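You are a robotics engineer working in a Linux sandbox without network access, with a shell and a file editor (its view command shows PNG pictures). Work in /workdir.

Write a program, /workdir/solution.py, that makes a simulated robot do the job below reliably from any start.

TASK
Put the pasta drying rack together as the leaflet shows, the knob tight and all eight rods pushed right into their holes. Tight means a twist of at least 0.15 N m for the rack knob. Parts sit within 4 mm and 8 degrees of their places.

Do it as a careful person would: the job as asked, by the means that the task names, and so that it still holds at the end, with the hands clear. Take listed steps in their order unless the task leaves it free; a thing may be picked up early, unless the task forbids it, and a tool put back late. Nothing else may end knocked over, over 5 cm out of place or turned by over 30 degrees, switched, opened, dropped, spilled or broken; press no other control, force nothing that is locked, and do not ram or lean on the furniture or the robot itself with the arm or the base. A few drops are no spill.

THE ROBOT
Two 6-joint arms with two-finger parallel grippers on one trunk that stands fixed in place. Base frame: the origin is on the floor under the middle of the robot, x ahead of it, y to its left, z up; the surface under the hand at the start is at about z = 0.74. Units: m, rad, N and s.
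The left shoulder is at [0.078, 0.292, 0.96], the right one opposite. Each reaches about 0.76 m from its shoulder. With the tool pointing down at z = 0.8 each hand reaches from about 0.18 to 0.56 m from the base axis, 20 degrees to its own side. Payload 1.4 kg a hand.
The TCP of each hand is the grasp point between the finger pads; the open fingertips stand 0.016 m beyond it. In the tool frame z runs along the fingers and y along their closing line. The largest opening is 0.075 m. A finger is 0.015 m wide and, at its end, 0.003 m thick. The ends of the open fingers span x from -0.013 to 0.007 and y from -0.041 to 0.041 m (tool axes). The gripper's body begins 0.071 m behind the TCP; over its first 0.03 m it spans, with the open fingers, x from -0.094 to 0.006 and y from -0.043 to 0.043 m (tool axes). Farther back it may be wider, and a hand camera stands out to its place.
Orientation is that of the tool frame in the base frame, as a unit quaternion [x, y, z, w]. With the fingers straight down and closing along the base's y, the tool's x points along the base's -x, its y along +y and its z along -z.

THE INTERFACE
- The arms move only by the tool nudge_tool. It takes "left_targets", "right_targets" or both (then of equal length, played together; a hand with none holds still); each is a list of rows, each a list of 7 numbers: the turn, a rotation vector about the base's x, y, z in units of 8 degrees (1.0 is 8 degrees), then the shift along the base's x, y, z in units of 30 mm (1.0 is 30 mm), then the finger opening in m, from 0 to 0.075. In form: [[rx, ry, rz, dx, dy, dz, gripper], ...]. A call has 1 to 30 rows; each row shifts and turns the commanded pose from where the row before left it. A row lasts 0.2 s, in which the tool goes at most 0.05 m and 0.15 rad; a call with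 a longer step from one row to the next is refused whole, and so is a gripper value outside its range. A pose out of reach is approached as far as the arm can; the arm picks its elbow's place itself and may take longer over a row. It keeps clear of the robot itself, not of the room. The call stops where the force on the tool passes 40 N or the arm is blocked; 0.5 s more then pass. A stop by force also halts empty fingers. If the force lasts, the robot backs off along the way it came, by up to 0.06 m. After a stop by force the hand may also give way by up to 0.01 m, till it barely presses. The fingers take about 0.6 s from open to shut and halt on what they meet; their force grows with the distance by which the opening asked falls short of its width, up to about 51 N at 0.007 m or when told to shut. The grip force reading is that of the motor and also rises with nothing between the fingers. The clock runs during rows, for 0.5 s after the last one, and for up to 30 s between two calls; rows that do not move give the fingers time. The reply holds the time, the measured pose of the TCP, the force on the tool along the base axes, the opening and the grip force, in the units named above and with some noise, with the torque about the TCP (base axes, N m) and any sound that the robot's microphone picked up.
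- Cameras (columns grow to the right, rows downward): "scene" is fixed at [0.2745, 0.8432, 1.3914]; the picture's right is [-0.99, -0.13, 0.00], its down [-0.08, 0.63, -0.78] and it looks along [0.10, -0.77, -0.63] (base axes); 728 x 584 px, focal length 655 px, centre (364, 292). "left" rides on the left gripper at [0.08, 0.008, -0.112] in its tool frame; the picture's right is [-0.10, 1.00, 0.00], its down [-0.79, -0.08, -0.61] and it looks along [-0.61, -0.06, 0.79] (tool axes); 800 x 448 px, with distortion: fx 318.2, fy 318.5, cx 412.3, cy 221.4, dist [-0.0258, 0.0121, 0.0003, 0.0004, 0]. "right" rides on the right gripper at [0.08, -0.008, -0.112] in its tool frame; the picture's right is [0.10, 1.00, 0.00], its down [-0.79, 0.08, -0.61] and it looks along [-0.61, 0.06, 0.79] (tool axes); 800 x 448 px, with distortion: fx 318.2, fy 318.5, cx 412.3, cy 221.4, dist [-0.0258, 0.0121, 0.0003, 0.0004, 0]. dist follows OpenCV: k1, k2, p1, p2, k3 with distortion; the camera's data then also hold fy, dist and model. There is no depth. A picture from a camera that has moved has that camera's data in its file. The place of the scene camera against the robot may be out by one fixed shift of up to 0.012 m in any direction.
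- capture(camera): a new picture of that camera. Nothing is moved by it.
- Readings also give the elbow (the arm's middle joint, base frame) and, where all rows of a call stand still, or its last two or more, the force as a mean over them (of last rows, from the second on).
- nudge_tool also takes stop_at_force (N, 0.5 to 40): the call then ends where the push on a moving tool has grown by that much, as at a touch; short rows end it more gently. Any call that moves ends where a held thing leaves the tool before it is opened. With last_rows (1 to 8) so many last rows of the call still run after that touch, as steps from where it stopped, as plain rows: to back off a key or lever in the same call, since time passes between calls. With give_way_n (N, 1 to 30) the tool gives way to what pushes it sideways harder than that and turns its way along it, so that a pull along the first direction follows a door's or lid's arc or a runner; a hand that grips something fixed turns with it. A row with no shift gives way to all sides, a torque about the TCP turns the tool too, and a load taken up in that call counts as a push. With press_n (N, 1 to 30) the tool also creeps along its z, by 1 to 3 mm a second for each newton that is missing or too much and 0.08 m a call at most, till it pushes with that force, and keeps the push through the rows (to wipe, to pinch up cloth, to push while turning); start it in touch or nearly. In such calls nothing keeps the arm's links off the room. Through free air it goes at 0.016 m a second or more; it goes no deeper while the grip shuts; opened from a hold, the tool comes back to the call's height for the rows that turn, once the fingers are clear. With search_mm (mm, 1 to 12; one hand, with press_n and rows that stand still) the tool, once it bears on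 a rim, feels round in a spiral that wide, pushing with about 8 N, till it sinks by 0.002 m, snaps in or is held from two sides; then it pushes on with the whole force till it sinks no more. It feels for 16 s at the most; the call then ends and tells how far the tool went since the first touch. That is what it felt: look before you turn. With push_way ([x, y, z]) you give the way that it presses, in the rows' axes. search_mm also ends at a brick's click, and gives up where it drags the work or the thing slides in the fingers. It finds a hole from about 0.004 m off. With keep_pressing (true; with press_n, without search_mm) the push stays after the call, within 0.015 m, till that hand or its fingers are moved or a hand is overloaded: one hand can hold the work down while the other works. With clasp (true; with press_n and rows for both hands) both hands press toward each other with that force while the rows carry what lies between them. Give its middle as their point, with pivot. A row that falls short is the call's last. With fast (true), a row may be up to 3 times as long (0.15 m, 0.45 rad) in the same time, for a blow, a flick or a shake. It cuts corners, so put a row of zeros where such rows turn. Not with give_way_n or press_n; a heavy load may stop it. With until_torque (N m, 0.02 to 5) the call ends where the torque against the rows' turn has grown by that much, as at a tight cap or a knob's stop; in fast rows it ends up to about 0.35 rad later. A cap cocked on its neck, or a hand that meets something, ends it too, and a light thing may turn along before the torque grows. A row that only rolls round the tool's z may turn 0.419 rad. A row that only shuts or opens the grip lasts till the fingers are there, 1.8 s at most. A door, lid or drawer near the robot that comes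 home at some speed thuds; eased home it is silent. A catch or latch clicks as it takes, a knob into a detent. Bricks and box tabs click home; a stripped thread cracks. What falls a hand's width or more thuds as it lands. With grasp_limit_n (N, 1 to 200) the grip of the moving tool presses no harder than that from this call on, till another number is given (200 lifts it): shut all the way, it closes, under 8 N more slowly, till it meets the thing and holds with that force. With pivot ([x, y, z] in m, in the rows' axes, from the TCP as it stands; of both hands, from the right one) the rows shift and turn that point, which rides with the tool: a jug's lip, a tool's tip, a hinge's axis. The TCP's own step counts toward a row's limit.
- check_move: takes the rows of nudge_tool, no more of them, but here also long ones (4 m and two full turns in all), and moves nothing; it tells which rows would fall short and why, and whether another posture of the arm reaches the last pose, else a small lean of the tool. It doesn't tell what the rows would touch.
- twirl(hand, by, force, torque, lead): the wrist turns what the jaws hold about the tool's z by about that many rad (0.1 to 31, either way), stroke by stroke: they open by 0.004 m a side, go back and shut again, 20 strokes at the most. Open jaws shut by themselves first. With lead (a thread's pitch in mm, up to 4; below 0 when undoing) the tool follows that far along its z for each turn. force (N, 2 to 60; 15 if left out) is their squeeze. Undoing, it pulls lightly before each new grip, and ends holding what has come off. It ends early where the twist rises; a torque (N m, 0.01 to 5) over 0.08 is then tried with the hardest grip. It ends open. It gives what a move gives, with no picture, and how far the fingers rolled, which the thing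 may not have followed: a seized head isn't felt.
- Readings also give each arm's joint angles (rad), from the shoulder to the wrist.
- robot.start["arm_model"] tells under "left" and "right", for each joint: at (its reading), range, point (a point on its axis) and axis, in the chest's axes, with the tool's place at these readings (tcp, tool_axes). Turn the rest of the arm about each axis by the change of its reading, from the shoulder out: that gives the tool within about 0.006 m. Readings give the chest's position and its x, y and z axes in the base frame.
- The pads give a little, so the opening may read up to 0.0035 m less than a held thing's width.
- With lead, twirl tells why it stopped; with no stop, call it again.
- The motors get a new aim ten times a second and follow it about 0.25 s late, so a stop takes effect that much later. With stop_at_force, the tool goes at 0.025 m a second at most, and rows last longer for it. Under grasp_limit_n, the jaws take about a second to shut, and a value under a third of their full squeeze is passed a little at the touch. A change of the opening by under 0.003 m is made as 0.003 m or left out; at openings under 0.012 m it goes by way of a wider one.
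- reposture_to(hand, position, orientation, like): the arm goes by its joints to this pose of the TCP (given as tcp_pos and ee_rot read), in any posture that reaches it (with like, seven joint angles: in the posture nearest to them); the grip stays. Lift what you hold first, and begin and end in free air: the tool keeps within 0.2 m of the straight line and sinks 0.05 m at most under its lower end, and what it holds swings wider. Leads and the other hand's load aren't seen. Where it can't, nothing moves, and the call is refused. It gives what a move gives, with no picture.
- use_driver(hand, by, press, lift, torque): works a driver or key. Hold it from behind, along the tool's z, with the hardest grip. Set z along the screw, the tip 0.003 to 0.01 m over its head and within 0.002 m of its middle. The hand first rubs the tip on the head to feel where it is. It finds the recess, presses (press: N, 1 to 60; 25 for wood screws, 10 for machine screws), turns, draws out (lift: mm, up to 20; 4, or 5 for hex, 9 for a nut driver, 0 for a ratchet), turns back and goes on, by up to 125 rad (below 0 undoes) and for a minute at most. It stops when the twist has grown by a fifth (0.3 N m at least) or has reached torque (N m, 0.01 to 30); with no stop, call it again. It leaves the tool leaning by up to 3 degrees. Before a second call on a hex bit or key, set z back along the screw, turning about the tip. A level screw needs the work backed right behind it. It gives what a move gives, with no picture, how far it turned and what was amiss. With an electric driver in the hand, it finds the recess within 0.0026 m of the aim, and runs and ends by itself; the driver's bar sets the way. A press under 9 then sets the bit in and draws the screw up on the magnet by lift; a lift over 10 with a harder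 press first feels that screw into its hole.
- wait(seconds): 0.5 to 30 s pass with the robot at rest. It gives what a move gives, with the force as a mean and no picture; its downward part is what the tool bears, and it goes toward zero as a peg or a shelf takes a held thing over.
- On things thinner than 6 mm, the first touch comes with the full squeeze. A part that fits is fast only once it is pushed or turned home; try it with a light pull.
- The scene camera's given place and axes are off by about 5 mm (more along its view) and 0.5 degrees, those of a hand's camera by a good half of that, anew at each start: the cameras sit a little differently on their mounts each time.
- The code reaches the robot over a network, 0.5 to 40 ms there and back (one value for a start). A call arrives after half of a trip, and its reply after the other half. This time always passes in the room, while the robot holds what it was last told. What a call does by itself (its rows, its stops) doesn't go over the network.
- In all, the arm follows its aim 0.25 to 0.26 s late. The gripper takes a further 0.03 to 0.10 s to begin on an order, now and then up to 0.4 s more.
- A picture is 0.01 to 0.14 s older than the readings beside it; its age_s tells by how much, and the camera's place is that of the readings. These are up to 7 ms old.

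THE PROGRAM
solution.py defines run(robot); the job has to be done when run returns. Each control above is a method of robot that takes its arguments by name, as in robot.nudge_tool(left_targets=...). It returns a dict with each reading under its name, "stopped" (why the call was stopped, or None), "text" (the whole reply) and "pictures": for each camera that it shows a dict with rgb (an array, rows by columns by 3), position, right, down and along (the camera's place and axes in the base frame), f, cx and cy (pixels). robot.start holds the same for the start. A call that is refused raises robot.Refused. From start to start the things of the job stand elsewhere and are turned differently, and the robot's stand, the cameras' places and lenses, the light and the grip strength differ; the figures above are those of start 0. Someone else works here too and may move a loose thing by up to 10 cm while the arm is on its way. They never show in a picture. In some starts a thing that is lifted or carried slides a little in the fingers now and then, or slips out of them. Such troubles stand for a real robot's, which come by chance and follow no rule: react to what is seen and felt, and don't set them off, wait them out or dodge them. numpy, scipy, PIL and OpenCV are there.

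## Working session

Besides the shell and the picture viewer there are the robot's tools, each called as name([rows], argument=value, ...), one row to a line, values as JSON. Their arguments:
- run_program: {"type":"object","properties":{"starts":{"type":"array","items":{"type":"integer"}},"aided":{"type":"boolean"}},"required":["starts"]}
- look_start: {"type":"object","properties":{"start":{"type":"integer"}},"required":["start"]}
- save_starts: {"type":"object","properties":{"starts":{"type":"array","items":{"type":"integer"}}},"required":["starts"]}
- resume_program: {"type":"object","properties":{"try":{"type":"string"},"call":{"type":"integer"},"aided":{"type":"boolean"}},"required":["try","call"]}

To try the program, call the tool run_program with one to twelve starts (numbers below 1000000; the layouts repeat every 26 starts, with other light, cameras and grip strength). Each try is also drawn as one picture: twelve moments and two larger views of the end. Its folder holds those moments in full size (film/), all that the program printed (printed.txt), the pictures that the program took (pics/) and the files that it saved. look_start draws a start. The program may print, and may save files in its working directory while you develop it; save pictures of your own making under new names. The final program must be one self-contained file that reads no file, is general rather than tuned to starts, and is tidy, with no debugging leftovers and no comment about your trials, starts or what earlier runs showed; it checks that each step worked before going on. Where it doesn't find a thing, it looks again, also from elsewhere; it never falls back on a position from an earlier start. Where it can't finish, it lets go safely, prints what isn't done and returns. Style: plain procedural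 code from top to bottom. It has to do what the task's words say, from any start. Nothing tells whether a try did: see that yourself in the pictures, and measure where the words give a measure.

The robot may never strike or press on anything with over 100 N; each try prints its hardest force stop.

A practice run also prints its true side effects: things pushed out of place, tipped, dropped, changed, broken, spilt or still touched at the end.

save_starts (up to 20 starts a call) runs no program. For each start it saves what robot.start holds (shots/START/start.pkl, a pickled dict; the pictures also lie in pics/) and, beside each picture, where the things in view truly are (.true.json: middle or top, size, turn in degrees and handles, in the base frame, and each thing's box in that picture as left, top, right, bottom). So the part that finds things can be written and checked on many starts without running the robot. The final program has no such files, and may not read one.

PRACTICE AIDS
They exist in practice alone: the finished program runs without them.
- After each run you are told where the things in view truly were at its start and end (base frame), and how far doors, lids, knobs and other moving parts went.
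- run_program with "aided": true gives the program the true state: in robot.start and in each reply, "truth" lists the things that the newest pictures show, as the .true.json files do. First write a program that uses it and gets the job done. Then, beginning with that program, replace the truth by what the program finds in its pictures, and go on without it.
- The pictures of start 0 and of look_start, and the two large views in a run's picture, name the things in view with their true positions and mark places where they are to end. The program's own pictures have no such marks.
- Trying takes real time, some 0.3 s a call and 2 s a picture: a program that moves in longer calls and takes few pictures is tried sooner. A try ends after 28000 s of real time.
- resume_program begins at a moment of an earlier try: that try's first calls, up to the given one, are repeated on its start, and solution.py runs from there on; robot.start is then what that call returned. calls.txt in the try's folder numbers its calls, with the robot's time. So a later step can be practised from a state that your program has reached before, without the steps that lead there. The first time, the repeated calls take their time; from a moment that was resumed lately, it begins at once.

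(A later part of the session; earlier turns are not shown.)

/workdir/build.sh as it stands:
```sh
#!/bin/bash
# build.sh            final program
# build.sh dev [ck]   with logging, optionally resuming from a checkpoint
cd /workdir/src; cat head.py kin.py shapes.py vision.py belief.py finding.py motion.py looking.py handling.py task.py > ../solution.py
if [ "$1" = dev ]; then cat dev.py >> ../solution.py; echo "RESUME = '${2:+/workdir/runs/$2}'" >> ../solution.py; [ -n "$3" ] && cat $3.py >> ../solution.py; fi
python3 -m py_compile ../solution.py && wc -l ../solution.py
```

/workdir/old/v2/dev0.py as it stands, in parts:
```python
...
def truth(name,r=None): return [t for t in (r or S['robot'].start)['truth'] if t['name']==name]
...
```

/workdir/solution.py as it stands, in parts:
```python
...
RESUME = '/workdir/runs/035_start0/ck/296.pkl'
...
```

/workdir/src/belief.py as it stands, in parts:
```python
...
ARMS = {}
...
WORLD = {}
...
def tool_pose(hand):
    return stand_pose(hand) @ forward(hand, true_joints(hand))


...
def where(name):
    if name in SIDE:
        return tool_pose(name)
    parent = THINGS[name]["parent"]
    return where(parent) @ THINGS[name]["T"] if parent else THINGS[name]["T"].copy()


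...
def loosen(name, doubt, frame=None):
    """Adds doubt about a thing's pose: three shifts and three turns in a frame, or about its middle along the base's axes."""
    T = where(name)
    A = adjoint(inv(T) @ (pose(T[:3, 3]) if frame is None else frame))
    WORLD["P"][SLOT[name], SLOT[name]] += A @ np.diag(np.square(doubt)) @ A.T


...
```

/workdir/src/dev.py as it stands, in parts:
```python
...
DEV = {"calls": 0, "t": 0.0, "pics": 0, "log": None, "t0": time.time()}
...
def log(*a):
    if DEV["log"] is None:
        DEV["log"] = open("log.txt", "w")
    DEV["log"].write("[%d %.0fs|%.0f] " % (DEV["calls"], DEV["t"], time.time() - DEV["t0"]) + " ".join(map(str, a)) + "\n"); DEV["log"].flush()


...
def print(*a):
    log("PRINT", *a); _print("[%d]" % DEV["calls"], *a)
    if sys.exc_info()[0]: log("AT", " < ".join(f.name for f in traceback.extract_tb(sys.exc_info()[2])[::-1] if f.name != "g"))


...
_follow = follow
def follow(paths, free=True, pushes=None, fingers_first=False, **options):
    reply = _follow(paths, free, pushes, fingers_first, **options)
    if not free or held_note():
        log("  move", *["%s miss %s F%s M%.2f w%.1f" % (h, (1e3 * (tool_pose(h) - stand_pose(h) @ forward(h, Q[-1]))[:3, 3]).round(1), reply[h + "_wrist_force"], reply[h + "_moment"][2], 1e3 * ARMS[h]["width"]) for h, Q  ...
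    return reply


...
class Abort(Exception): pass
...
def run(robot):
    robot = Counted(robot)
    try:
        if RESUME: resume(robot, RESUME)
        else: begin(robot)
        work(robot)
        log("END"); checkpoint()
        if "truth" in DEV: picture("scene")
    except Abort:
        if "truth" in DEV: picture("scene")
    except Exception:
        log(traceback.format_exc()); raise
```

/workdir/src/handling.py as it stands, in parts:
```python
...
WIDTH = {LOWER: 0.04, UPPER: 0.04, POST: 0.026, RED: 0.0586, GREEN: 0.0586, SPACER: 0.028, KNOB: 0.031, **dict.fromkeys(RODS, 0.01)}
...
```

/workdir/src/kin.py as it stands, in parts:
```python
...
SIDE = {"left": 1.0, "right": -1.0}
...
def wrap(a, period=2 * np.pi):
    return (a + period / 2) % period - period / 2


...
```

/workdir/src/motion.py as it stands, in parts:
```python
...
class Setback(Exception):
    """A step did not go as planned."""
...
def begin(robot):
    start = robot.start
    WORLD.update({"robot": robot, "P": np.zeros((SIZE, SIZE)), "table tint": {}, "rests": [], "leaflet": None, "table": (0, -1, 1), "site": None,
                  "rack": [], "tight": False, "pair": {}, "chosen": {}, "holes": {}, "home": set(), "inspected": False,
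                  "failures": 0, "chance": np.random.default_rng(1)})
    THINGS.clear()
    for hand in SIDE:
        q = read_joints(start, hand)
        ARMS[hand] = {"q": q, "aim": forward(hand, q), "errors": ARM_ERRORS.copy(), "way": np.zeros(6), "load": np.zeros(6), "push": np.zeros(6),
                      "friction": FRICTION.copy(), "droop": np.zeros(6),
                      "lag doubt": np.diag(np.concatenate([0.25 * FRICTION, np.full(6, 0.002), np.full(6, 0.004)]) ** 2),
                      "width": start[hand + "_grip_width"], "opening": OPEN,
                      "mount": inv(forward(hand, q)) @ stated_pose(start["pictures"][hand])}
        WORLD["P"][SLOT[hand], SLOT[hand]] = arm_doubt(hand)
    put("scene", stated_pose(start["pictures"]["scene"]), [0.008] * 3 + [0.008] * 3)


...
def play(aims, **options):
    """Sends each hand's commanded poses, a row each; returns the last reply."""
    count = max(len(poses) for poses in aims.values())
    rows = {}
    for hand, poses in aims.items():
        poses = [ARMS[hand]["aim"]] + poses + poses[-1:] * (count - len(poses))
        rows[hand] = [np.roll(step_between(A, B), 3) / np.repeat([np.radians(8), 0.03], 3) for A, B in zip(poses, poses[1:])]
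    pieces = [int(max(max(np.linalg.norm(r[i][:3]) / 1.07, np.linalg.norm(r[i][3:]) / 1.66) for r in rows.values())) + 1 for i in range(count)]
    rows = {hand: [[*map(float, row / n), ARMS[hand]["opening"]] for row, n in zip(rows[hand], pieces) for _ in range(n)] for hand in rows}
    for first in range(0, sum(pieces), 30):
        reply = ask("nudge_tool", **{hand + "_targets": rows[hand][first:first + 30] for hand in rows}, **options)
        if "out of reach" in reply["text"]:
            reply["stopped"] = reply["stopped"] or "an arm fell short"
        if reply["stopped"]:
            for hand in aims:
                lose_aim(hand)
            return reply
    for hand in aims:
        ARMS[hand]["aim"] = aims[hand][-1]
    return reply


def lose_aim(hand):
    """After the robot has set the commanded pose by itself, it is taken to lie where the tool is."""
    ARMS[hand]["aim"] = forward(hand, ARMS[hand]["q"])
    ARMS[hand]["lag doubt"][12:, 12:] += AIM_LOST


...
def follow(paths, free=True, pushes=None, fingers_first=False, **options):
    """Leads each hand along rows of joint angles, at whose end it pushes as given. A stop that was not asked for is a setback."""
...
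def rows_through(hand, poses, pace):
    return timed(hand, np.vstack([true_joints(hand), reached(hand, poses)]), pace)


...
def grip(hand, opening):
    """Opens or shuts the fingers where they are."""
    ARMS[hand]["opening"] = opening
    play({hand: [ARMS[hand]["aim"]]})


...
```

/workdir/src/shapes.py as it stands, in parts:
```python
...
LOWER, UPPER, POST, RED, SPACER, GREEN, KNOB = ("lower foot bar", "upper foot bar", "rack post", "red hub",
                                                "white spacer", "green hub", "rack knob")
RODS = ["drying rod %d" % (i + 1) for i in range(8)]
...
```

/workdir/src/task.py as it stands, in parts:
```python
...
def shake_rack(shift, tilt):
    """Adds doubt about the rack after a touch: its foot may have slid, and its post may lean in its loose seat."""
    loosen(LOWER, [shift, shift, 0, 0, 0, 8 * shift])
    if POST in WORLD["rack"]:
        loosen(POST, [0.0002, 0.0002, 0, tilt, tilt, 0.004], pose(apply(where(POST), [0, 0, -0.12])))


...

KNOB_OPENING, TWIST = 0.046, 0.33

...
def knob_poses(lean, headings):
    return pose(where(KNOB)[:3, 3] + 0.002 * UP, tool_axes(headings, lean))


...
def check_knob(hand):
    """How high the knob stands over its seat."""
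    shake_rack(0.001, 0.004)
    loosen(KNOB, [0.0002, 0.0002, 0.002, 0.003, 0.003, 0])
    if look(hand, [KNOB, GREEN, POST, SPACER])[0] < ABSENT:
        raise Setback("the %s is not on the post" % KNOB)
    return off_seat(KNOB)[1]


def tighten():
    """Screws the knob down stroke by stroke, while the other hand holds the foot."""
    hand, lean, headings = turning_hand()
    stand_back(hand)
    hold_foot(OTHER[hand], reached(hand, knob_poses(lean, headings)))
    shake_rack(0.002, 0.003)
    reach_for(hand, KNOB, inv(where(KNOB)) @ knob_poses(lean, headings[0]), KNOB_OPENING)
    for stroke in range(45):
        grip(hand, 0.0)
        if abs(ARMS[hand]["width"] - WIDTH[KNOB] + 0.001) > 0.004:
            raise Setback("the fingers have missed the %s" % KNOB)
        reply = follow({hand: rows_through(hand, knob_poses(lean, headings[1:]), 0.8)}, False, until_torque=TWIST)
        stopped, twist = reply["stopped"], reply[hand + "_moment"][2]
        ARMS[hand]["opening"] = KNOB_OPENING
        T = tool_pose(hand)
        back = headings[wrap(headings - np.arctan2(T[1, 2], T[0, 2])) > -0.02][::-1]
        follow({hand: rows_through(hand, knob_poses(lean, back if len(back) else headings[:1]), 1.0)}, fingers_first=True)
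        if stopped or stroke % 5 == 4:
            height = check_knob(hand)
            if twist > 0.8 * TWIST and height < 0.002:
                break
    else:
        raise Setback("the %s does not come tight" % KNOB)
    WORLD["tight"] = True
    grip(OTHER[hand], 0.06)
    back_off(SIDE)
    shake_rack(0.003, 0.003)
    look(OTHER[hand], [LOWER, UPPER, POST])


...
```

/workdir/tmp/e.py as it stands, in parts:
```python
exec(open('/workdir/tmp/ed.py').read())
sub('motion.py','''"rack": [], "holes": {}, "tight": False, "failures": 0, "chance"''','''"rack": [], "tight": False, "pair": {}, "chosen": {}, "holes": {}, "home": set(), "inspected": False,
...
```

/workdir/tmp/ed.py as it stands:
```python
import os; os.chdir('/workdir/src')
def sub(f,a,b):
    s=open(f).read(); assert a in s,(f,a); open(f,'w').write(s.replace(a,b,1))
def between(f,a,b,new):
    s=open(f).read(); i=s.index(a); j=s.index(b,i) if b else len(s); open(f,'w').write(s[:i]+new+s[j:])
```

```bash
cd /workdir; python3 - <<'E'
import json
for l in open('/workdir/runs/040_start0/truth.jsonl'):
    c,t=json.loads(l)
    if 420<c:
        print(c,[(x['name'][:6],x['centre'][2],x['yaw']) for x in t if x['name'] in('rack knob','red hub')],end='; ')
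E
grep "move right\|sound\|crack\|click" runs/040_start0/log.txt | sed -n '48,120p' | cut -c1-110 | grep -v "M0.0\|M-0.0"
```

```text
424 [('red hu', 0.93, 125.0), ('rack k', 1.016, 127.0)]; 428 [('red hu', 0.93, 123.0), ('rack k', 1.016, 125.0)]; 432 [('red hu', 0.93, 121.0), ('rack k', 1.016, 124.0)]; 436 [('red hu', 0.93, 120.0), ('rack k', 1.016, 122.0)]; 440 [('red hu', 0.93, 118.0), ('rack k', 1.016, 120.0)]; 444 [('red hu', 0.93, 117.0), ('rack k', 1.016, 119.0)]; 448 [('red hu', 0.93, 116.0), ('rack k', 1.016, 118.0)]; 452 [('red hu', 0.93, 115.0), ('rack k', 1.016, 118.0)]; 456 [('red hu', 0.93, 114.0), ('rack k', 1.016, 117.0)]; 460 [('red hu', 0.93, 113.0), ('rack k', 1.016, 116.0)]; 464 [('red hu', 0.93, 113.0), ('rack k', 1.015, 68.0)]; 468 [('red hu', 0.93, 111.0), ('rack k', 1.015, 66.0)]; 472 [('red hu', 0.93, 110.0), ('rack k', 1.015, 65.0)]; 476 [('red hu', 0.93, 109.0), ('rack k', 1.016, 64.0)]; 480 [('red hu', 0.93, 108.0), ('rack k', 1.016, 57.0)]; 484 [('red hu', 0.93, 109.0), ('rack k', 1.016, 57.0)]; 488 [('red hu', 0.93, 106.0), ('rack k', 1.015, 55.0)]; 493 [('red hu', 0.93, 117.0), ('rack k', 1.016, 67.0)]; 494 [('red hu', 0.93, 117.0), ('rack k', 1.016, 67.0)]; 495 [('red hu', 0.93, 117.0), ('rack k', 1.016, 67.0)]; 498 [('red hu', 0.93, 117.0), ('rack k', 1.016, 67.0)]; 503 [('red hu', 0.93, 117.0), ('rack k', 1.016, 66.0)]; 509 [('red hu', 0.93, 116.0), ('rack k', 1.016, 65.0)]; 513 [('red hu', 0.93, 116.0), ('rack k', 1.016, 65.0)]; 517 [('red hu', 0.93, 115.0), ('rack k', 1.016, 64.0)]; 521 [('red hu', 0.93, 114.0), ('rack k', 1.016, 63.0)]; 525 [('red hu', 0.93, 114.0), ('rack k', 1.016, 63.0)]; 529 [('red hu', 0.93, 113.0), ('rack k', 1.016, 62.0)]; 533 [('red hu', 0.93, 112.0), ('rack k', 1.016, 62.0)]; 537 [('red hu', 0.93, 111.0), ('rack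 k', 1.016, 60.0)]; 541 [('red hu', 0.93, 109.0), ('rack k', 1.016, 58.0)]; 545 [('red hu', 0.93, 109.0), ('rack k', 1.016, 58.0)]; 549 [('red hu', 0.93, 108.0), ('rack k', 1.016, 58.0)]; 553 [('red hu', 0.93, 106.0), ('rack k', 1.016, 56.0)]; 557 [('red hu', 0.93, 106.0), ('rack k', 1.016, 55.0)]; 561 [('red hu', 0.93, 106.0), ('rack k', 1.016, 55.0)]; 565 [('red hu', 0.93, 103.0), ('rack k', 1.016, 53.0)]; 569 [('red hu', 0.93, 102.0), ('rack k', 1.016, 51.0)]; 573 [('red hu', 0.93, 100.0), ('rack k', 1.016, 49.0)]; 577 [('red hu', 0.93, 99.0), ('rack k', 1.016, 48.0)]; 581 [('red hu', 0.93, 98.0), ('rack k', 1.016, 47.0)]; 585 [('red hu', 0.93, 97.0), ('rack k', 1.016, 46.0)]; 589 [('red hu', 0.93, 96.0), ('rack k', 1.016, 45.0)]; 593 [('red hu', 0.93, 95.0), ('rack k', 1.016, 44.0)]; 597 [('red hu', 0.93, 94.0), ('rack k', 1.016, 43.0)]; 601 [('red hu', 0.93, 93.0), ('rack k', 1.016, 42.0)]; 605 [('red hu', 0.93, 92.0), ('rack k', 1.016, 41.0)]; 609 [('red hu', 0.93, 91.0), ('rack k', 1.016, 41.0)]; 613 [('red hu', 0.93, 91.0), ('rack k', 1.016, 40.0)]; 617 [('red hu', 0.93, 90.0), ('rack k', 1.016, 40.0)]; 621 [('red hu', 0.93, 91.0), ('rack k', 1.016, 40.0)]; 625 [('red hu', 0.93, 90.0), ('rack k', 1.016, 39.0)]; 629 [('red hu', 0.93, 89.0), ('rack k', 1.016, 39.0)]; 633 [('red hu', 0.93, 89.0), ('rack k', 1.016, 38.0)]; 637 [('red hu', 0.93, 88.0), ('rack k', 1.016, 38.0)]; 641 [('red hu', 0.93, 87.0), ('rack k', 1.016, 36.0)]; 645 [('red hu', 0.93, 87.0), ('rack k', 1.016, 37.0)]; 649 [('red hu', 0.93, 87.0), ('rack k', 1.016, 36.0)]; 653 [('red hu', 0.93, 86.0), ('rack k', 1.016, 35.0)]; 657 [('red hu', 0.93, 83.0), ('rack k', 1.016, 33.0)]; 661 [('red hu', 0.93, 83.0), ('rack k', 1.016, 32.0)]; 665 [('red hu', 0.93, 82.0), ('rack k', 1.016, 32.0)]; 669 [('red hu',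 0.93, 81.0), ('rack k', 1.016, 31.0)]; 673 [('red hu', 0.93, 80.0), ('rack k', 1.016, 29.0)]; 677 [('red hu', 0.93, 79.0), ('rack k', 1.016, 29.0)]; 681 [('red hu', 0.93, 78.0), ('rack k', 1.016, 28.0)]; 685 [('red hu', 0.93, 78.0), ('rack k', 1.016, 28.0)]; 692 [('red hu', 0.93, 78.0), ('rack k', 1.016, 28.0)]; 693 [('red hu', 0.93, 78.0), ('rack k', 1.016, 28.0)]; 694 [('red hu', 0.93, 78.0), ('rack k', 1.016, 28.0)]; 
```

```bash
cd /workdir; for r in runs/0[0-3]*_start0; do n=$(cat $r/log.txt $r/printed.txt 2>/dev/null | grep -ci "stroke\|twist\|torque"); [ $n -gt 0 ] && echo $r $n; done; ls old; grep -il "stroke" old/* 2>/dev/null
```

```text
runs/009_start0 1
runs/026_start0 3
runs/027_start0 32
src_v1
v2
```

```bash
cd /workdir; grep -i "stroke\|twist\|torque" runs/026_start0/log.txt runs/027_start0/log.txt runs/027_start0/printed.txt | cut -c1-260; grep -v "see " runs/028_start0/log.txt | head -40 | cut -c1-250
```

```text
runs/026_start0/log.txt:[348 453s|34] STROKE 0 h 5.84 [397.9  28.  875.8] [ -0.1  -0.2 -45.4]
runs/026_start0/log.txt:[352 463s|45] STROKE 1 h 3.29 [397.9  28.  875.8] [ -0.1  -0.2 -45.4]
runs/026_start0/log.txt:[357 473s|58] STROKE 2 h 0.08 [398.1  27.8 875.8] [  0.   -0.1 -45.9]
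runs/027_start0/log.txt:[351 456s|9] STROKE 0 h 5.87 [397.9  27.8 875.8] [ -0.   -0.2 -45.4]
runs/027_start0/log.txt:[356 466s|19] STROKE 1 h 5.07 [397.9  27.4 875.9] [  0.1  -0.  -45.8]
runs/027_start0/log.txt:[361 476s|30] STROKE 2 h 4.79 [398.1  27.4 875.9] [  0.   -0.  -46.2]
runs/027_start0/log.txt:[366 487s|42] STROKE 3 h 4.72 [397.8  27.7 875.9] [ -0.1  -0.1 -46.3]
runs/027_start0/log.txt:[371 497s|52] STROKE 4 h 4.53 [398.   27.5 875.9] [ -0.   -0.  -46.4]
runs/027_start0/log.txt:[376 507s|63] STROKE 5 h 4.11 [398.   27.6 875.9] [ -0.   -0.1 -46.3]
runs/027_start0/log.txt:[381 518s|76] STROKE 6 h 3.61 [398.   27.4 875.9] [  0.1  -0.  -46.4]
runs/027_start0/log.txt:[386 528s|89] STROKE 7 h 3.48 [397.9  27.4 875.9] [  0.1  -0.1 -46.5]
runs/027_start0/log.txt:[391 539s|102] STROKE 8 h 3.24 [397.8  27.5 876. ] [ -0.   -0.1 -46.6]
runs/027_start0/log.txt:[396 549s|114] STROKE 9 h 2.74 [397.9  27.3 876. ] [  0.   -0.  -46.5]
runs/027_start0/log.txt:[401 559s|128] STROKE 10 h 2.41 [398.1  27.3 876. ] [  0.1   0.  -46.3]
runs/027_start0/log.txt:[406 570s|142] STROKE 11 h 2.34 [397.9  27.5 876. ] [  0.1  -0.  -46.2]
runs/027_start0/log.txt:[411 580s|157] STROKE 12 h 2.11 [397.9  27.4 876. ] [  0.1   0.  -46. ]
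runs/027_start0/log.txt:[416 590s|173] STROKE 13 h 1.83 [397.7  27.3 876.1] [  0.2   0.  -46. ]
runs/027_start0/log.txt:[421 600s|191] STROKE 14 h 0.84 [397.7  27.3 876.1] [  0.2   0.1 -46.1]
runs/027_start0/log.txt:[431 614s|215] STROKE 15 h 0.71 [397.5  27.6 876.1] [  0.2   0.  -46.1]
runs/027_start0/log.txt:[441 629s|239] STROKE 16 h 0.46 [397.4  27.5 876.1] [  0.2   0.1 -46.2]
runs/027_start0/log.txt:[451 644s|265] STROKE 17 h -0.47 [397.6  27.3 876.1] [  0.3   0.2 -46.2]
runs/027_start0/log.txt:[461 658s|292] STROKE 18 h 0.11 [397.5  27.1 876.1] [  0.5   0.2 -47. ]
runs/027_start0/log.txt:[471 672s|320] STROKE 19 h -0.66 [397.2  27.1 876.2] [  0.4   0.2 -47.8]
runs/027_start0/log.txt:[481 686s|343] STROKE 20 h -0.83 [397.2  27.1 876.2] [  0.4   0.2 -47.8]
runs/027_start0/log.txt:[491 701s|369] STROKE 21 h -1.21 [397.2  27.1 876.2] [  0.4   0.2 -47.8]
runs/027_start0/log.txt:[501 716s|392] STROKE 22 h -2.79 [397.2  27.1 876.2] [  0.4   0.2 -47.8]
runs/027_start0/log.txt:[511 731s|418] STROKE 23 h -2.82 [397.2  27.1 876.2] [  0.4   0.2 -47.8]
runs/027_start0/log.txt:[521 746s|445] STROKE 24 h -3.35 [397.2  27.1 876.2] [  0.4   0.2 -47.8]
runs/027_start0/log.txt:[531 761s|470] STROKE 25 h -3.55 [397.2  27.1 876.2] [  0.4   0.2 -47.8]
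runs/027_start0/log.txt:[541 775s|496] STROKE 26 h -4.81 [397.2  27.1 876.2] [  0.4   0.2 -47.8]
runs/027_start0/log.txt:[551 790s|526] STROKE 27 h -4.50 [397.2  27.1 876.2] [  0.4   0.2 -47.8]
runs/027_start0/log.txt:[561 804s|554] STROKE 28 h -13.73 [397.2  27.1 876.2] [  0.4   0.2 -47.8]
runs/027_start0/log.txt:[571 819s|582] STROKE 29 h -13.76 [397.2  27.1 876.2] [  0.4   0.2 -47.8]
runs/027_start0/log.txt:[581 834s|598] STROKE 30 h -18.39 [397.2  27.1 876.2] [  0.4   0.2 -47.8]
runs/027_start0/log.txt:[591 848s|615] STROKE 31 h -20.92 [397.2  27.1 876.2] [  0.4   0.2 -47.8]
[482 0s|312] measure right 0.2s KN 0.63/3.0 GR 0.78/3.0 RE 0.92/3.0 SP 0.82/3.0 r7 0.88/0.5 r6 0.87/0.6 r5 0.91/0.6
[482 0s|312] route left to [323. 115. 798.] 0.2s 54 gap 27
[484 690s|315] measure left 0.1s LO 0.96/2.3 UP 0.99/2.3 PO 0.84/1.0 r2 0.88/0.9 r1 0.86/1.0
[484 690s|315] foot [394.3  26.4 753.8] [-0.2  0.  37.4]
[486 693s|319] held 0.0396
[487 693s|320] measure right 0.2s KN 0.67/0.5 GR 0.81/0.4 RE 0.93/0.4 SP 0.82/0.4 r7 0.87/0.2 r6 0.91/0.2
[490 697s|326] felt 44 44.2 0.0301 [ 0.39 -0.65  0.47 -0.1   0.09  0.24] [-0.17, 0.07, 0.24] [ 0.14  0.64 -0.48 -0.06  0.05  0.06]
[491 698s|328] felt 36 36.6 0.0301 [ 0.12 -0.85  0.84 -0.17  0.1   0.3 ] [-0.1, 0.0, 0.38] [ 0.14  0.6  -0.4  -0.06  0.05  0.06]
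[492 699s|330] felt 28 29.1 0.0301 [ 0.3  -0.91  0.97 -0.2   0.18  0.4 ] [-0.18, 0.04, 0.41] [ 0.14  0.6  -0.39 -0.06  0.05  0.08]
[493 700s|332] felt 20 21.4 0.0301 [-0.04 -0.81  0.96 -0.23  0.17  0.51] [-0.07, 0.04, 0.55] [ 0.02  0.61 -0.39 -0.07  0.1   0.18]
[494 701s|334] felt 12 14.0 0.0301 [ 0.   -0.76  0.9  -0.22  0.25  0.61] [-0.13, 0.01, 0.61] [ 0.04  0.62 -0.34 -0.09  0.12  0.22]
[495 703s|336] felt 4 6.6 0.0301 [-0.06 -0.93  1.01 -0.19  0.33  0.67] [-0.03, -0.07, 0.81] [ 0.03  0.61 -0.34 -0.09  0.16  0.29]
[496 704s|339] felt -4 -0.7 0.0301 [-0.04  1.27 -0.69 -0.03  0.42  0.76] [0.09, -0.06, 0.87] [ 0.05  0.62 -0.3  -0.11  0.17  0.29]
[497 705s|342] felt -12 -8.7 0.0301 [ 0.04  1.37 -0.5  -0.08  0.44  0.77] [0.02, -0.04, 0.89] [ 0.05  0.56 -0.29 -0.11  0.21  0.36]
[498 707s|344] felt -20 -16.1 0.0301 [-0.13  1.51 -0.43 -0.1   0.51  0.86] [0.1, 0.01, 1.1] [ 0.09  0.57 -0.24 -0.13  0.25  0.41]
```

```bash
cd /workdir; ls runs/027_start0 runs/028_start0 runs/029_start0; grep -v "see " runs/028_start0/log.txt | sed -n '14,40p' | cut -c1-200; grep -v "see \|measure\|route" runs/027_start0/log.txt | sed -n '55,110p' | cut -c1-200; grep -rn "def tighten" -A45 old/v2/task.py 2>/dev/null | head -70
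```

```text
runs/027_start0:
calls.txt
ck
film
film.png
log.txt
ov
pics
printed.txt
solution.py

runs/028_start0:
calls.txt
ck
film
film.png
log.txt
ov
pics
printed.txt
solution.py

runs/029_start0:
calls.txt
ck
film
film.png
log.txt
ov
pics
printed.txt
solution.py
[497 705s|342] felt -12 -8.7 0.0301 [ 0.04  1.37 -0.5  -0.08  0.44  0.77] [0.02, -0.04, 0.89] [ 0.05  0.56 -0.29 -0.11  0.21  0.36]
[498 707s|344] felt -20 -16.1 0.0301 [-0.13  1.51 -0.43 -0.1   0.51  0.86] [0.1, 0.01, 1.1] [ 0.09  0.57 -0.24 -0.13  0.25  0.41]
[455 649s|274] felt 0.0297 [-0.02 -0.42  0.59  0.2   0.02  0.05] [0.07, -0.06, 0.09]
[456 650s|277] felt 0.0297 [ 0.2   1.26 -0.58  0.3   0.03  0.07] [0.09, -0.13, 0.09]
[457 652s|280] felt 0.0297 [ 0.09  1.6  -1.03  0.32 -0.05  0.08] [0.04, -0.04, 0.08]
[458 653s|283] felt 0.0297 [ 0.21  1.16 -0.36  0.21 -0.08  0.07] [0.04, -0.18, 0.09]
[461 658s|292] STROKE 18 h 0.11 [397.5  27.1 876.1] [  0.5   0.2 -47. ]
[463 660s|296] felt 0.0299 [ 0.05 -0.7   1.11  0.03  0.22  0.07] [-0.04, 0.07, 0.06]
[464 662s|299] felt 0.0299 [ 0.01 -0.57  1.06  0.07  0.14  0.07] [0.0, -0.03, 0.06]
[465 663s|302] felt 0.0299 [0.02 0.03 0.2  0.15 0.1  0.05] [0.02, 0.05, 0.06]
[466 664s|305] felt 0.0299 [ 0.19  1.62 -1.    0.27  0.12  0.03] [0.05, -0.01, 0.07]
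[467 666s|308] felt 0.0299 [ 0.01  1.18 -0.28  0.21  0.05  0.05] [0.1, -0.03, 0.09]
[468 667s|311] felt 0.0299 [ 0.19  0.82  0.23  0.12  0.02 -0.01] [0.11, -0.06, 0.05]
[471 672s|320] STROKE 19 h -0.66 [397.2  27.1 876.2] [  0.4   0.2 -47.8]
[473 675s|324] felt 0.0299 [-0.02 -0.46  0.72  0.07  0.19  0.08] [-0.08, 0.1, 0.03]
[474 676s|327] felt 0.0299 [ 0.02 -0.57  1.09  0.08  0.12  0.08] [0.03, 0.03, 0.06]
[475 677s|329] felt 0.0299 [ 0.09  0.21 -0.03  0.2   0.08  0.04] [0.07, 0.06, -0.01]
[476 679s|332] felt 0.0299 [ 0.05  1.62 -1.11  0.32  0.05  0.03] [0.01, 0.03, 0.05]
[477 680s|334] felt 0.0299 [ 0.08  1.58 -0.99  0.32  0.05  0.11] [-0.01, 0.04, 0.1]
[478 681s|336] felt 0.0299 [-0.06  1.87 -1.27  0.28  0.04  0.14] [0.07, -0.07, 0.25]
[481 686s|343] STROKE 20 h -0.83 [397.2  27.1 876.2] [  0.4   0.2 -47.8]
[483 689s|347] felt 0.0299 [ 0.05 -0.37  0.67  0.06  0.16  0.2 ] [-0.05, 0.07, 0.16]
[484 690s|349] felt 0.0299 [ 0.   -0.25  0.75  0.02  0.1   0.17] [-0.11, 0.06, 0.21]
[485 691s|352] felt 0.0299 [-0.23 -0.17  0.58  0.07  0.15  0.17] [-0.07, 0.06, 0.18]
[486 693s|354] felt 0.0299 [-0.09  1.53 -0.94  0.31  0.18  0.17] [0.01, -0.08, 0.14]
[487 694s|357] felt 0.0299 [-0.08  1.4  -0.74  0.31  0.09  0.16] [-0.02, -0.06, 0.16]
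[488 696s|360] felt 0.0299 [-0.04  1.61 -0.98  0.25  0.05  0.18] [0.08, -0.04, 0.18]
[491 701s|369] STROKE 21 h -1.21 [397.2  27.1 876.2] [  0.4   0.2 -47.8]
[493 703s|372] felt 0.0299 [ 0.04 -0.35  0.73  0.07  0.13  0.15] [-0.16, 0.12, 0.26]
[494 705s|374] felt 0.0299 [ 0.08 -0.38  1.12 -0.05  0.14  0.19] [-0.15, 0.07, 0.17]
[495 706s|377] felt 0.0299 [-0.07 -0.03  0.46  0.08  0.22  0.17] [-0.02, 0.04, 0.12]
[496 708s|379] felt 0.0299 [-0.16  1.13 -0.    0.2   0.24  0.12] [0.07, -0.11, 0.16]
[497 709s|382] felt 0.0299 [ 0.02  1.43 -0.49  0.32  0.21  0.14] [0.07, -0.08, 0.16]
[498 711s|385] felt 0.0299 [-0.03  1.21 -0.15  0.22  0.05  0.11] [0.02, 0.03, 0.09]
[501 716s|392] STROKE 22 h -2.79 [397.2  27.1 876.2] [  0.4   0.2 -47.8]
[503 718s|396] felt 0.0304 [ 0.22 -0.68  1.49 -0.11  0.2   0.19] [-0.06, 0.08, 0.2]
[504 720s|399] felt 0.0304 [ 0.11  0.26  0.26 -0.    0.21  0.18] [-0.13, 0.14, 0.26]
[505 721s|401] felt 0.0304 [-0.17  0.07  0.33  0.11  0.26  0.14] [-0.02, 0.06, 0.2]
[506 722s|404] felt 0.0304 [-0.28  1.22 -0.18  0.26  0.26  0.11] [0.18, -0.07, 0.17]
[507 724s|407] felt 0.0304 [-0.31  1.58 -0.87  0.42  0.18  0.13] [0.12, -0.03, 0.23]
[508 726s|409] felt 0.0304 [ 0.09  1.91 -1.4   0.45  0.08  0.18] [0.07, -0.03, 0.17]
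[511 731s|418] STROKE 23 h -2.82 [397.2  27.1 876.2] [  0.4   0.2 -47.8]
[513 734s|424] felt 0.0304 [ 0.08 -0.61  1.32 -0.04  0.2   0.18] [-0.1, 0.08, 0.15]
[514 735s|426] felt 0.0304 [-0.01 -0.33  1.17 -0.02  0.14  0.14] [-0.06, 0.12, 0.26]
[515 737s|428] felt 0.0304 [-0.3   0.22  0.44  0.06  0.17  0.12] [-0.05, 0.11, 0.28]
[516 738s|430] felt 0.0304 [-0.3   1.53 -0.21  0.2   0.24  0.09] [0.03, 0.15, 0.2]
[517 740s|433] felt 0.0304 [-0.25  1.55 -0.42  0.3   0.23  0.06] [0.1, -0.07, 0.19]
[518 741s|436] felt 0.0304 [-0.24  1.47 -0.41  0.39  0.17  0.04] [0.13, -0.11, 0.15]
[521 746s|445] STROKE 24 h -3.35 [397.2  27.1 876.2] [  0.4   0.2 -47.8]
[523 749s|448] felt 0.0301 [-0.05 -0.27  0.38  0.16  0.2   0.16] [-0.08, -0.03, 0.16]
[524 750s|450] felt 0.0301 [-0.05 -0.11  0.44  0.15  0.1   0.23] [-0.14, 0.09, 0.2]
[525 751s|453] felt 0.0301 [-0.1  -0.08  0.57  0.11  0.12  0.24] [-0.07, 0.04, 0.22]
[526 753s|456] felt 0.0301 [-0.1   1.6  -0.81  0.34  0.1   0.16] [0.01, -0.15, 0.2]
[527 754s|458] felt 0.0301 [ 0.01  1.6  -0.84  0.36 -0.    0.19] [0.02, -0.04, 0.2]
[528 756s|460] felt 0.0301 [ 0.32  1.93 -1.27  0.33 -0.07  0.22] [0.01, -0.13, 0.2]
[531 761s|470] STROKE 25 h -3.55 [397.2  27.1 876.2] [  0.4   0.2 -47.8]
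[533 763s|475] felt 0.0 [ 0.2   0.42  0.42 -0.03  0.09  0.01] [0.0, 0.04, 0.05]
[534 765s|477] felt 0.0 [-0.13  0.31  0.43  0.    0.13  0.06] [-0.02, 0.06, 0.02]
```

```bash
cd /workdir; python3 - <<'E'
exec(open('/workdir/tmp/ed.py').read())
sub('motion.py','''            for hand in aims:
                lose_aim(hand)
''','''            for hand in SIDE:
                lose_aim(hand)
''')
sub('task.py','KNOB_OPENING, TWIST = 0.046, 0.33','KNOB_OPENING, TWIST = 0.046, 0.5')
between('task.py','    for stroke in range(45):','    WORLD["tight"] = True','''    for stroke in range(40):
        grip(hand, 0.0)
        if abs(ARMS[hand]["width"] - WIDTH[KNOB] + 0.001) > 0.004:
            raise Setback("the fingers have missed the %s" % KNOB)
        stopped = follow({hand: rows_through(hand, knob_poses(lean, headings[1:]), 0.9)}, False, until_torque=TWIST)["stopped"]
        ARMS[hand]["opening"] = KNOB_OPENING
        T = tool_pose(hand)
        back = headings[wrap(headings - np.arctan2(T[1, 2], T[0, 2])) > -0.02][::-1]
        follow({hand: rows_through(hand, knob_poses(lean, back if len(back) else headings[:1]), 1.0)}, fingers_first=True)
        height = check_knob(hand) if stopped or stroke % 5 == 4 else None
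        if stopped:
            break
    if not stopped or "torque" not in stopped or height > 0.002:
        raise Setback("the %s has not come tight" % KNOB)
''')
sub('task.py','''    shake_rack(0.001, 0.004)
    loosen(KNOB''','''    shake_rack(0.003, 0.004)
    loosen(KNOB''')
sub('dev.py','''    reply = _follow(paths, free, pushes, fingers_first, **options)
''','''    if time.time() - DEV["t0"] > DEV.get("limit", 3500) + 100:
        log("ABORT"); raise Abort()
    reply = _follow(paths, free, pushes, fingers_first, **options)
''')
sub('dev.py','''        if RESUME: resume(robot, RESUME)
''','''        DEV["t0"] = time.time()
        if RESUME: resume(robot, "/workdir/runs/" + [r for r in RESUME.replace("/workdir/runs/", "").split(",") if r.split("/")[0].split("_")[1] == os.getcwd().split("_")[-1]][0])
''')
E
for s in 1 2 3; do grep -n "STEP\|FIT_ON KN" runs/035_start$s/log.txt | grep -B1 -m1 "FIT_ON KN"; done
cat > src/x2.py <<'E'

_resume = resume
def resume(robot, path):
    _resume(robot, path)
    for rest, rods in zip(WORLD["rests"], (RODS[:4], RODS[4:])):
        rest[:2, 3] = np.mean([where(rod)[:2, 3] for rod in rods], 0)
DEV["fails"] = 2
DEV["limit"] = 1300
E
```

```text
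311:[258 322s|531] STEP
313:[259 322s|532] FIT_ON KN
393:[326 466s|781] STEP
395:[327 466s|786] FIT_ON KN
311:[274 332s|557] STEP
313:[275 332s|558] FIT_ON KN
```

```bash
cd /workdir; cat tmp/dry.py
```

```text
import sys
exec(open('/workdir/tmp/topview.py').read())
exec(compile(open('/workdir/src/task.py').read(),'task','exec'))
SHORT = {LOWER: "LO", UPPER: "UP", POST: "PO", RED: "RE", SPACER: "SP", GREEN: "GR", KNOB: "KN", **{r: "r%d" % (i + 1) for i, r in enumerate(RODS)}}
M={}
def follow(paths, free=True, pushes=None, fingers_first=False, **options):
    for h,Q in paths.items():
        ARMS[h]['q']=readings_for(h,np.asarray(Q)[-1])
        if ARMS[h]['opening']>0: ARMS[h]['width']=ARMS[h]['opening']
    M['rows']+=max(len(Q) for Q in paths.values())+2.5; M['calls']+=1
    stop=None
    if 'until_torque' in options:
        M['strokes']+=1; THINGS[KNOB]['T']=SEAT[KNOB][1].copy(); stop='torque' if M['strokes']>1 else None
    if pushes and all(np.linalg.norm(p)>5 for p in pushes.values()):
        for h in paths:
            r=carried(h)[0]; ARMS[h]['q']=readings_for(h,reached(h,tool_for(r,nearest_turn(r,hole_pose(WORLD['pair'][h],.019)))))
    return {'stopped':stop,'left_moment':[0,0,.4*bool(stop)],'right_moment':[0,0,.4*bool(stop)]}
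def play(aims,**o):
    for h in aims: ARMS[h]['width']=ARMS[h]['opening']
def grip(h,o):
    ARMS[h]['opening']=o; M['rows']+=6; M['calls']+=1
    ARMS[h]['width']=o or WIDTH[min(known(),key=lambda n:box_distance(tool_pose(h)[:3,3],part_boxes(n,where(n))))]-.001
def picture(c): M['pics']+=1; return {'camera':c}
def compare(pic,names,others=3): return [1.0]*len(names)
def take_stock(pic): pass
def search_missing(*a): pass
def survey(): pass
def seen_from(hand,q,names,point): return [1]*len(names)
def traced(f,fmt):
    def g(*a,**k):
        r=f(*a,**k); M['log'].append(fmt(r,*a)); return r
    return g
_draw=draw_in
def draw_in(name,hand,G,way,pinch):
    T=where(name); R=(T@G)[:3,:3]; _draw(name,hand,G,way,pinch)
    c=(T@G@pose([0,0,.015]))[:3,3]*[1,1,0]; d=T[:3,3]*[1,1,0]-c
    for i in range(20):
        c2=c+way/20; a=0
        if not pinch and np.linalg.norm(d)>.005: a=np.cross(d,-way/20)[2]/(d@d+(.07 if name in(LOWER,UPPER) else .022)**2)
        T=swung(shifted(T,way/20),c2,a); d=rz(a)@d; c=c2
    enter(name,T); M['log'].append('DRAW(%s,%s,%s,lean%.0f,tilt%.0f,%.0f)'%(SHORT[name],hand[0],'pinch' if pinch else 'press',np.degrees(np.arccos(-R[2,2])),np.degrees(np.arcsin(R[2,1])),1e3*np.linalg.norm(way)))
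_pick=pick
def pick(name,job):
    c=plan_transfer(name,job); _pick(name,job); M['log'].append('%s%s%.1f'%(SHORT[name],c[1][0],c[0]))
set_down=traced(set_down,lambda r,n,T:'>')
turn_rack=traced(turn_rack,lambda r,a:'turn%.0f'%np.degrees(a))
push_pair=traced(push_pair,lambda r:'=')
tighten=traced(tighten,lambda r:'T')
_lay=lay_lower_bar
def lay_lower_bar(): _lay(); M['im']=top(M['title'])
_print=print
def print(*a): M['log'].append('['+' '.join(map(str,a))+']')
class Refused(Exception): pass
def dry(s,seed):
    load_layout(s,seed); WORLD['robot'].Refused=Refused
    M.update(rows=0,calls=0,pics=0,strokes=0,log=[],title=str(s),im=None); t0=time.time()
    work(WORLD['robot'])
    _print(s,seed,'site',WORLD['site'][:2,3],'%.0fs sim%.0f calls%d pics%d'%(time.time()-t0,M['rows']*.2,M['calls'],M['pics']),' '.join(M['log']).replace('[The rack is together, its knob tight and its eight rods home.]','OK'),flush=True)
    return M['im'] if M['im'] is not None else top(str(s))
if __name__=='__main__':
    seed=None if sys.argv[1]=='n' else int(sys.argv[1])
    ims=[dry(int(s),seed) for s in sys.argv[2:]]
    sheet(ims,4,'dry%s.png'%sys.argv[2],.5)
```

```bash
cd /workdir; sed -i "s/^def grip(h,o):/def pull_on(h): return np.zeros(6)\ndef grip(h,o):/" tmp/dry.py; time OMP_NUM_THREADS=1 python3 tmp/dry.py n 0 3; ./build.sh dev 035_start0/ck/296.pkl,035_start3/ck/274.pkl x2
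```

```text
0 None site [ 0.4  -0.01] 14s sim480 calls243 pics152 LOl0.2 > UPr0.1 POl1.7 REl0.7 SPr0.2 GRr0.3 KNr0.2 T turn45 r1l0.2 r5r0.2 = turn90 r2l0.2 r6r0.2 = turn45 r3l0.3 r7r0.2 = turn90 r4l0.4 r8r0.3 = OK
3 None site [ 0.41 -0.  ] 14s sim507 calls264 pics162 UPr0.1 > LOl0.3 > UPr0.2 POl0.9 > POl0.6 REr0.1 SPr0.9 GRr0.4 KNr0.1 T turn45 r1l0.2 r5r0.2 = turn90 r2l0.2 r6r0.2 = turn45 r3l0.3 r7r0.3 = turn90 r4l0.3 r8r0.6 = OK
2673 ../solution.py
real	0m29.000s
user	0m28.049s
sys	0m0.800s
```

resume_program(try="035_start0", call=296, aided=true)

```text
start 0: the program ran to its end; ended at 822 s after 262 calls; force stops 0; side effects: none; picture: runs/041_start0/film.png
truly, at the start (base frame, m): lower foot bar middle [0.451, 0.032, 0.754], turned -89.0 degrees; upper foot bar middle [0.254, -0.001, 0.754], turned 103.0 degrees; rack post middle [0.493, 0.236, 0.753], turned -76.0 degrees; red hub middle [0.571, 0.059, 0.752], turned -180.0 degrees; white spacer middle [0.557, -0.266, 0.757], turned 160.0 degrees; green hub middle [0.369, 0.117, 0.752], turned 152.0 degrees; drying rod middle [0.384, 0.4, 0.759], turned -77.0 degrees; drying rod middle [0.425, 0.41, 0.759], turned -77.0 degrees; drying rod middle [0.466, 0.42, 0.759], turned -77.0 degrees; drying rod middle [0.507, 0.429, 0.759], turned -77.0 degrees; drying rod middle [0.336, -0.217, 0.759], turned -86.0 degrees; drying rod middle [0.378, -0.214, 0.759], turned -86.0 degrees; drying rod middle [0.421, -0.211, 0.759], turned -86.0 degrees; drying rod middle [0.463, -0.209, 0.759], turned -86.0 degrees; rack knob middle [0.573, -0.055, 0.756], turned -94.0 degrees; rod rest middle [0.4, -0.213, 0.75], turned -86.0 degrees
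truly, at the end (base frame, m): lower foot bar middle [0.397, -0.009, 0.754], turned 178.0 degrees; upper foot bar middle [0.397, -0.009, 0.754], turned -91.0 degrees; rack post middle [0.397, -0.009, 0.876], turned 88.0 degrees; red hub middle [0.397, -0.009, 0.93], turned -2.0 degrees; white spacer middle [0.397, -0.009, 0.959], turned 88.0 degrees; green hub middle [0.397, -0.009, 0.988], turned -47.0 degrees; drying rod middle [0.478, -0.009, 0.926], turned 0.0 degrees; drying rod middle [0.4, 0.072, 0.926], turned -92.0 degrees; drying rod middle [0.463, 0.419, 0.759], turned -77.0 degrees; drying rod middle [0.505, 0.428, 0.759], turned -77.0 degrees; drying rod middle [0.316, -0.007, 0.926], turned 179.0 degrees; drying rod middle [0.395, -0.09, 0.926], turned -92.0 degrees; drying rod middle [0.461, -0.209, 0.759], turned -86.0 degrees; rack knob middle [0.397, -0.009, 1.016], turned 106.0 degrees; rod rest middle [0.398, -0.213, 0.75], turned -86.0 degrees; rod rest middle [0.443, 0.414, 0.75], turned -77.0 degrees
[511] Setback: a rod is not in its hole
[534] Setback: a rod is not in its hole
[555] Setback: a rod is not in its hole
```

resume_program(try="035_start3", call=274, aided=true)

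```text
start 3: the program ran to its end; ended at 799 s after 256 calls; force stops 0; side effects: none; picture: runs/042_start3/film.png
truly, at the start (base frame, m): lower foot bar middle [0.5, 0.038, 0.754], turned -6.0 degrees; upper foot bar middle [0.325, -0.072, 0.754], turned 82.0 degrees; rack post middle [0.536, 0.122, 0.753], turned -95.0 degrees; red hub middle [0.468, -0.213, 0.752], turned -93.0 degrees; white spacer middle [0.695, -0.236, 0.757], turned 167.0 degrees; green hub middle [0.613, -0.061, 0.752], turned -156.0 degrees; drying rod middle [0.39, 0.345, 0.759], turned -100.0 degrees; drying rod middle [0.431, 0.337, 0.759], turned -100.0 degrees; drying rod middle [0.473, 0.33, 0.759], turned -100.0 degrees; drying rod middle [0.515, 0.323, 0.759], turned -100.0 degrees; drying rod middle [0.434, -0.408, 0.759], turned -122.0 degrees; drying rod middle [0.47, -0.43, 0.759], turned -122.0 degrees; drying rod middle [0.506, -0.453, 0.759], turned -122.0 degrees; drying rod middle [0.542, -0.475, 0.759], turned -122.0 degrees; rack knob middle [0.538, -0.243, 0.756], turned -18.0 degrees; rod rest middle [0.452, 0.334, 0.75], turned -100.0 degrees
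truly, at the end (base frame, m): lower foot bar middle [0.442, 0.0, 0.754], turned -180.0 degrees; upper foot bar middle [0.442, 0.0, 0.754], turned -89.0 degrees; rack post middle [0.442, 0.0, 0.876], turned 89.0 degrees; red hub middle [0.442, 0.0, 0.93], turned 179.0 degrees; white spacer middle [0.442, 0.0, 0.959], turned 88.0 degrees; green hub middle [0.442, 0.0, 0.988], turned 44.0 degrees; drying rod middle [0.523, -0.004, 0.926], turned -4.0 degrees; drying rod middle [0.444, 0.081, 0.927], turned 89.0 degrees; drying rod middle [0.361, 0.003, 0.926], turned 178.0 degrees; drying rod middle [0.47, -0.431, 0.759], turned -122.0 degrees; drying rod middle [0.441, -0.081, 0.926], turned -91.0 degrees; drying rod middle [0.542, -0.475, 0.759], turned -122.0 degrees; rack knob middle [0.442, 0.0, 1.016], turned 165.0 degrees; rod rest middle [0.451, 0.334, 0.75], turned -100.0 degrees; rod rest middle [0.488, -0.442, 0.75], turned -122.0 degrees; leaflet middle [0.842, 0.035, 0.873], turned -88.0 degrees
[441] Setback: the rack has not turned as it should
[497] Setback: a rod is not in its hole
[527] Setback: a rod is not in its hole
```

```bash
cd /workdir; ls -la --time-style=full-iso runs/041*/ runs/042*/ | grep "log.txt\|solution\|calls"
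```

```text
-rw-r--r--  1 agent agent   12055 1970-01-01 00:00:00.000000000 +0000 calls.txt
-rw-r--r--  1 agent agent   21801 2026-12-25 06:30:00.655688825 +0000 log.txt
-rw-r--r--  1 agent agent  122458 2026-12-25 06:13:22.857914202 +0000 solution.py
-rw-r--r--  1 agent agent   11451 1970-01-01 00:00:00.000000000 +0000 calls.txt
-rw-r--r--  1 agent agent   20101 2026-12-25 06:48:54.782570469 +0000 log.txt
-rw-r--r--  1 agent agent  122458 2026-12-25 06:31:11.719685634 +0000 solution.py
```

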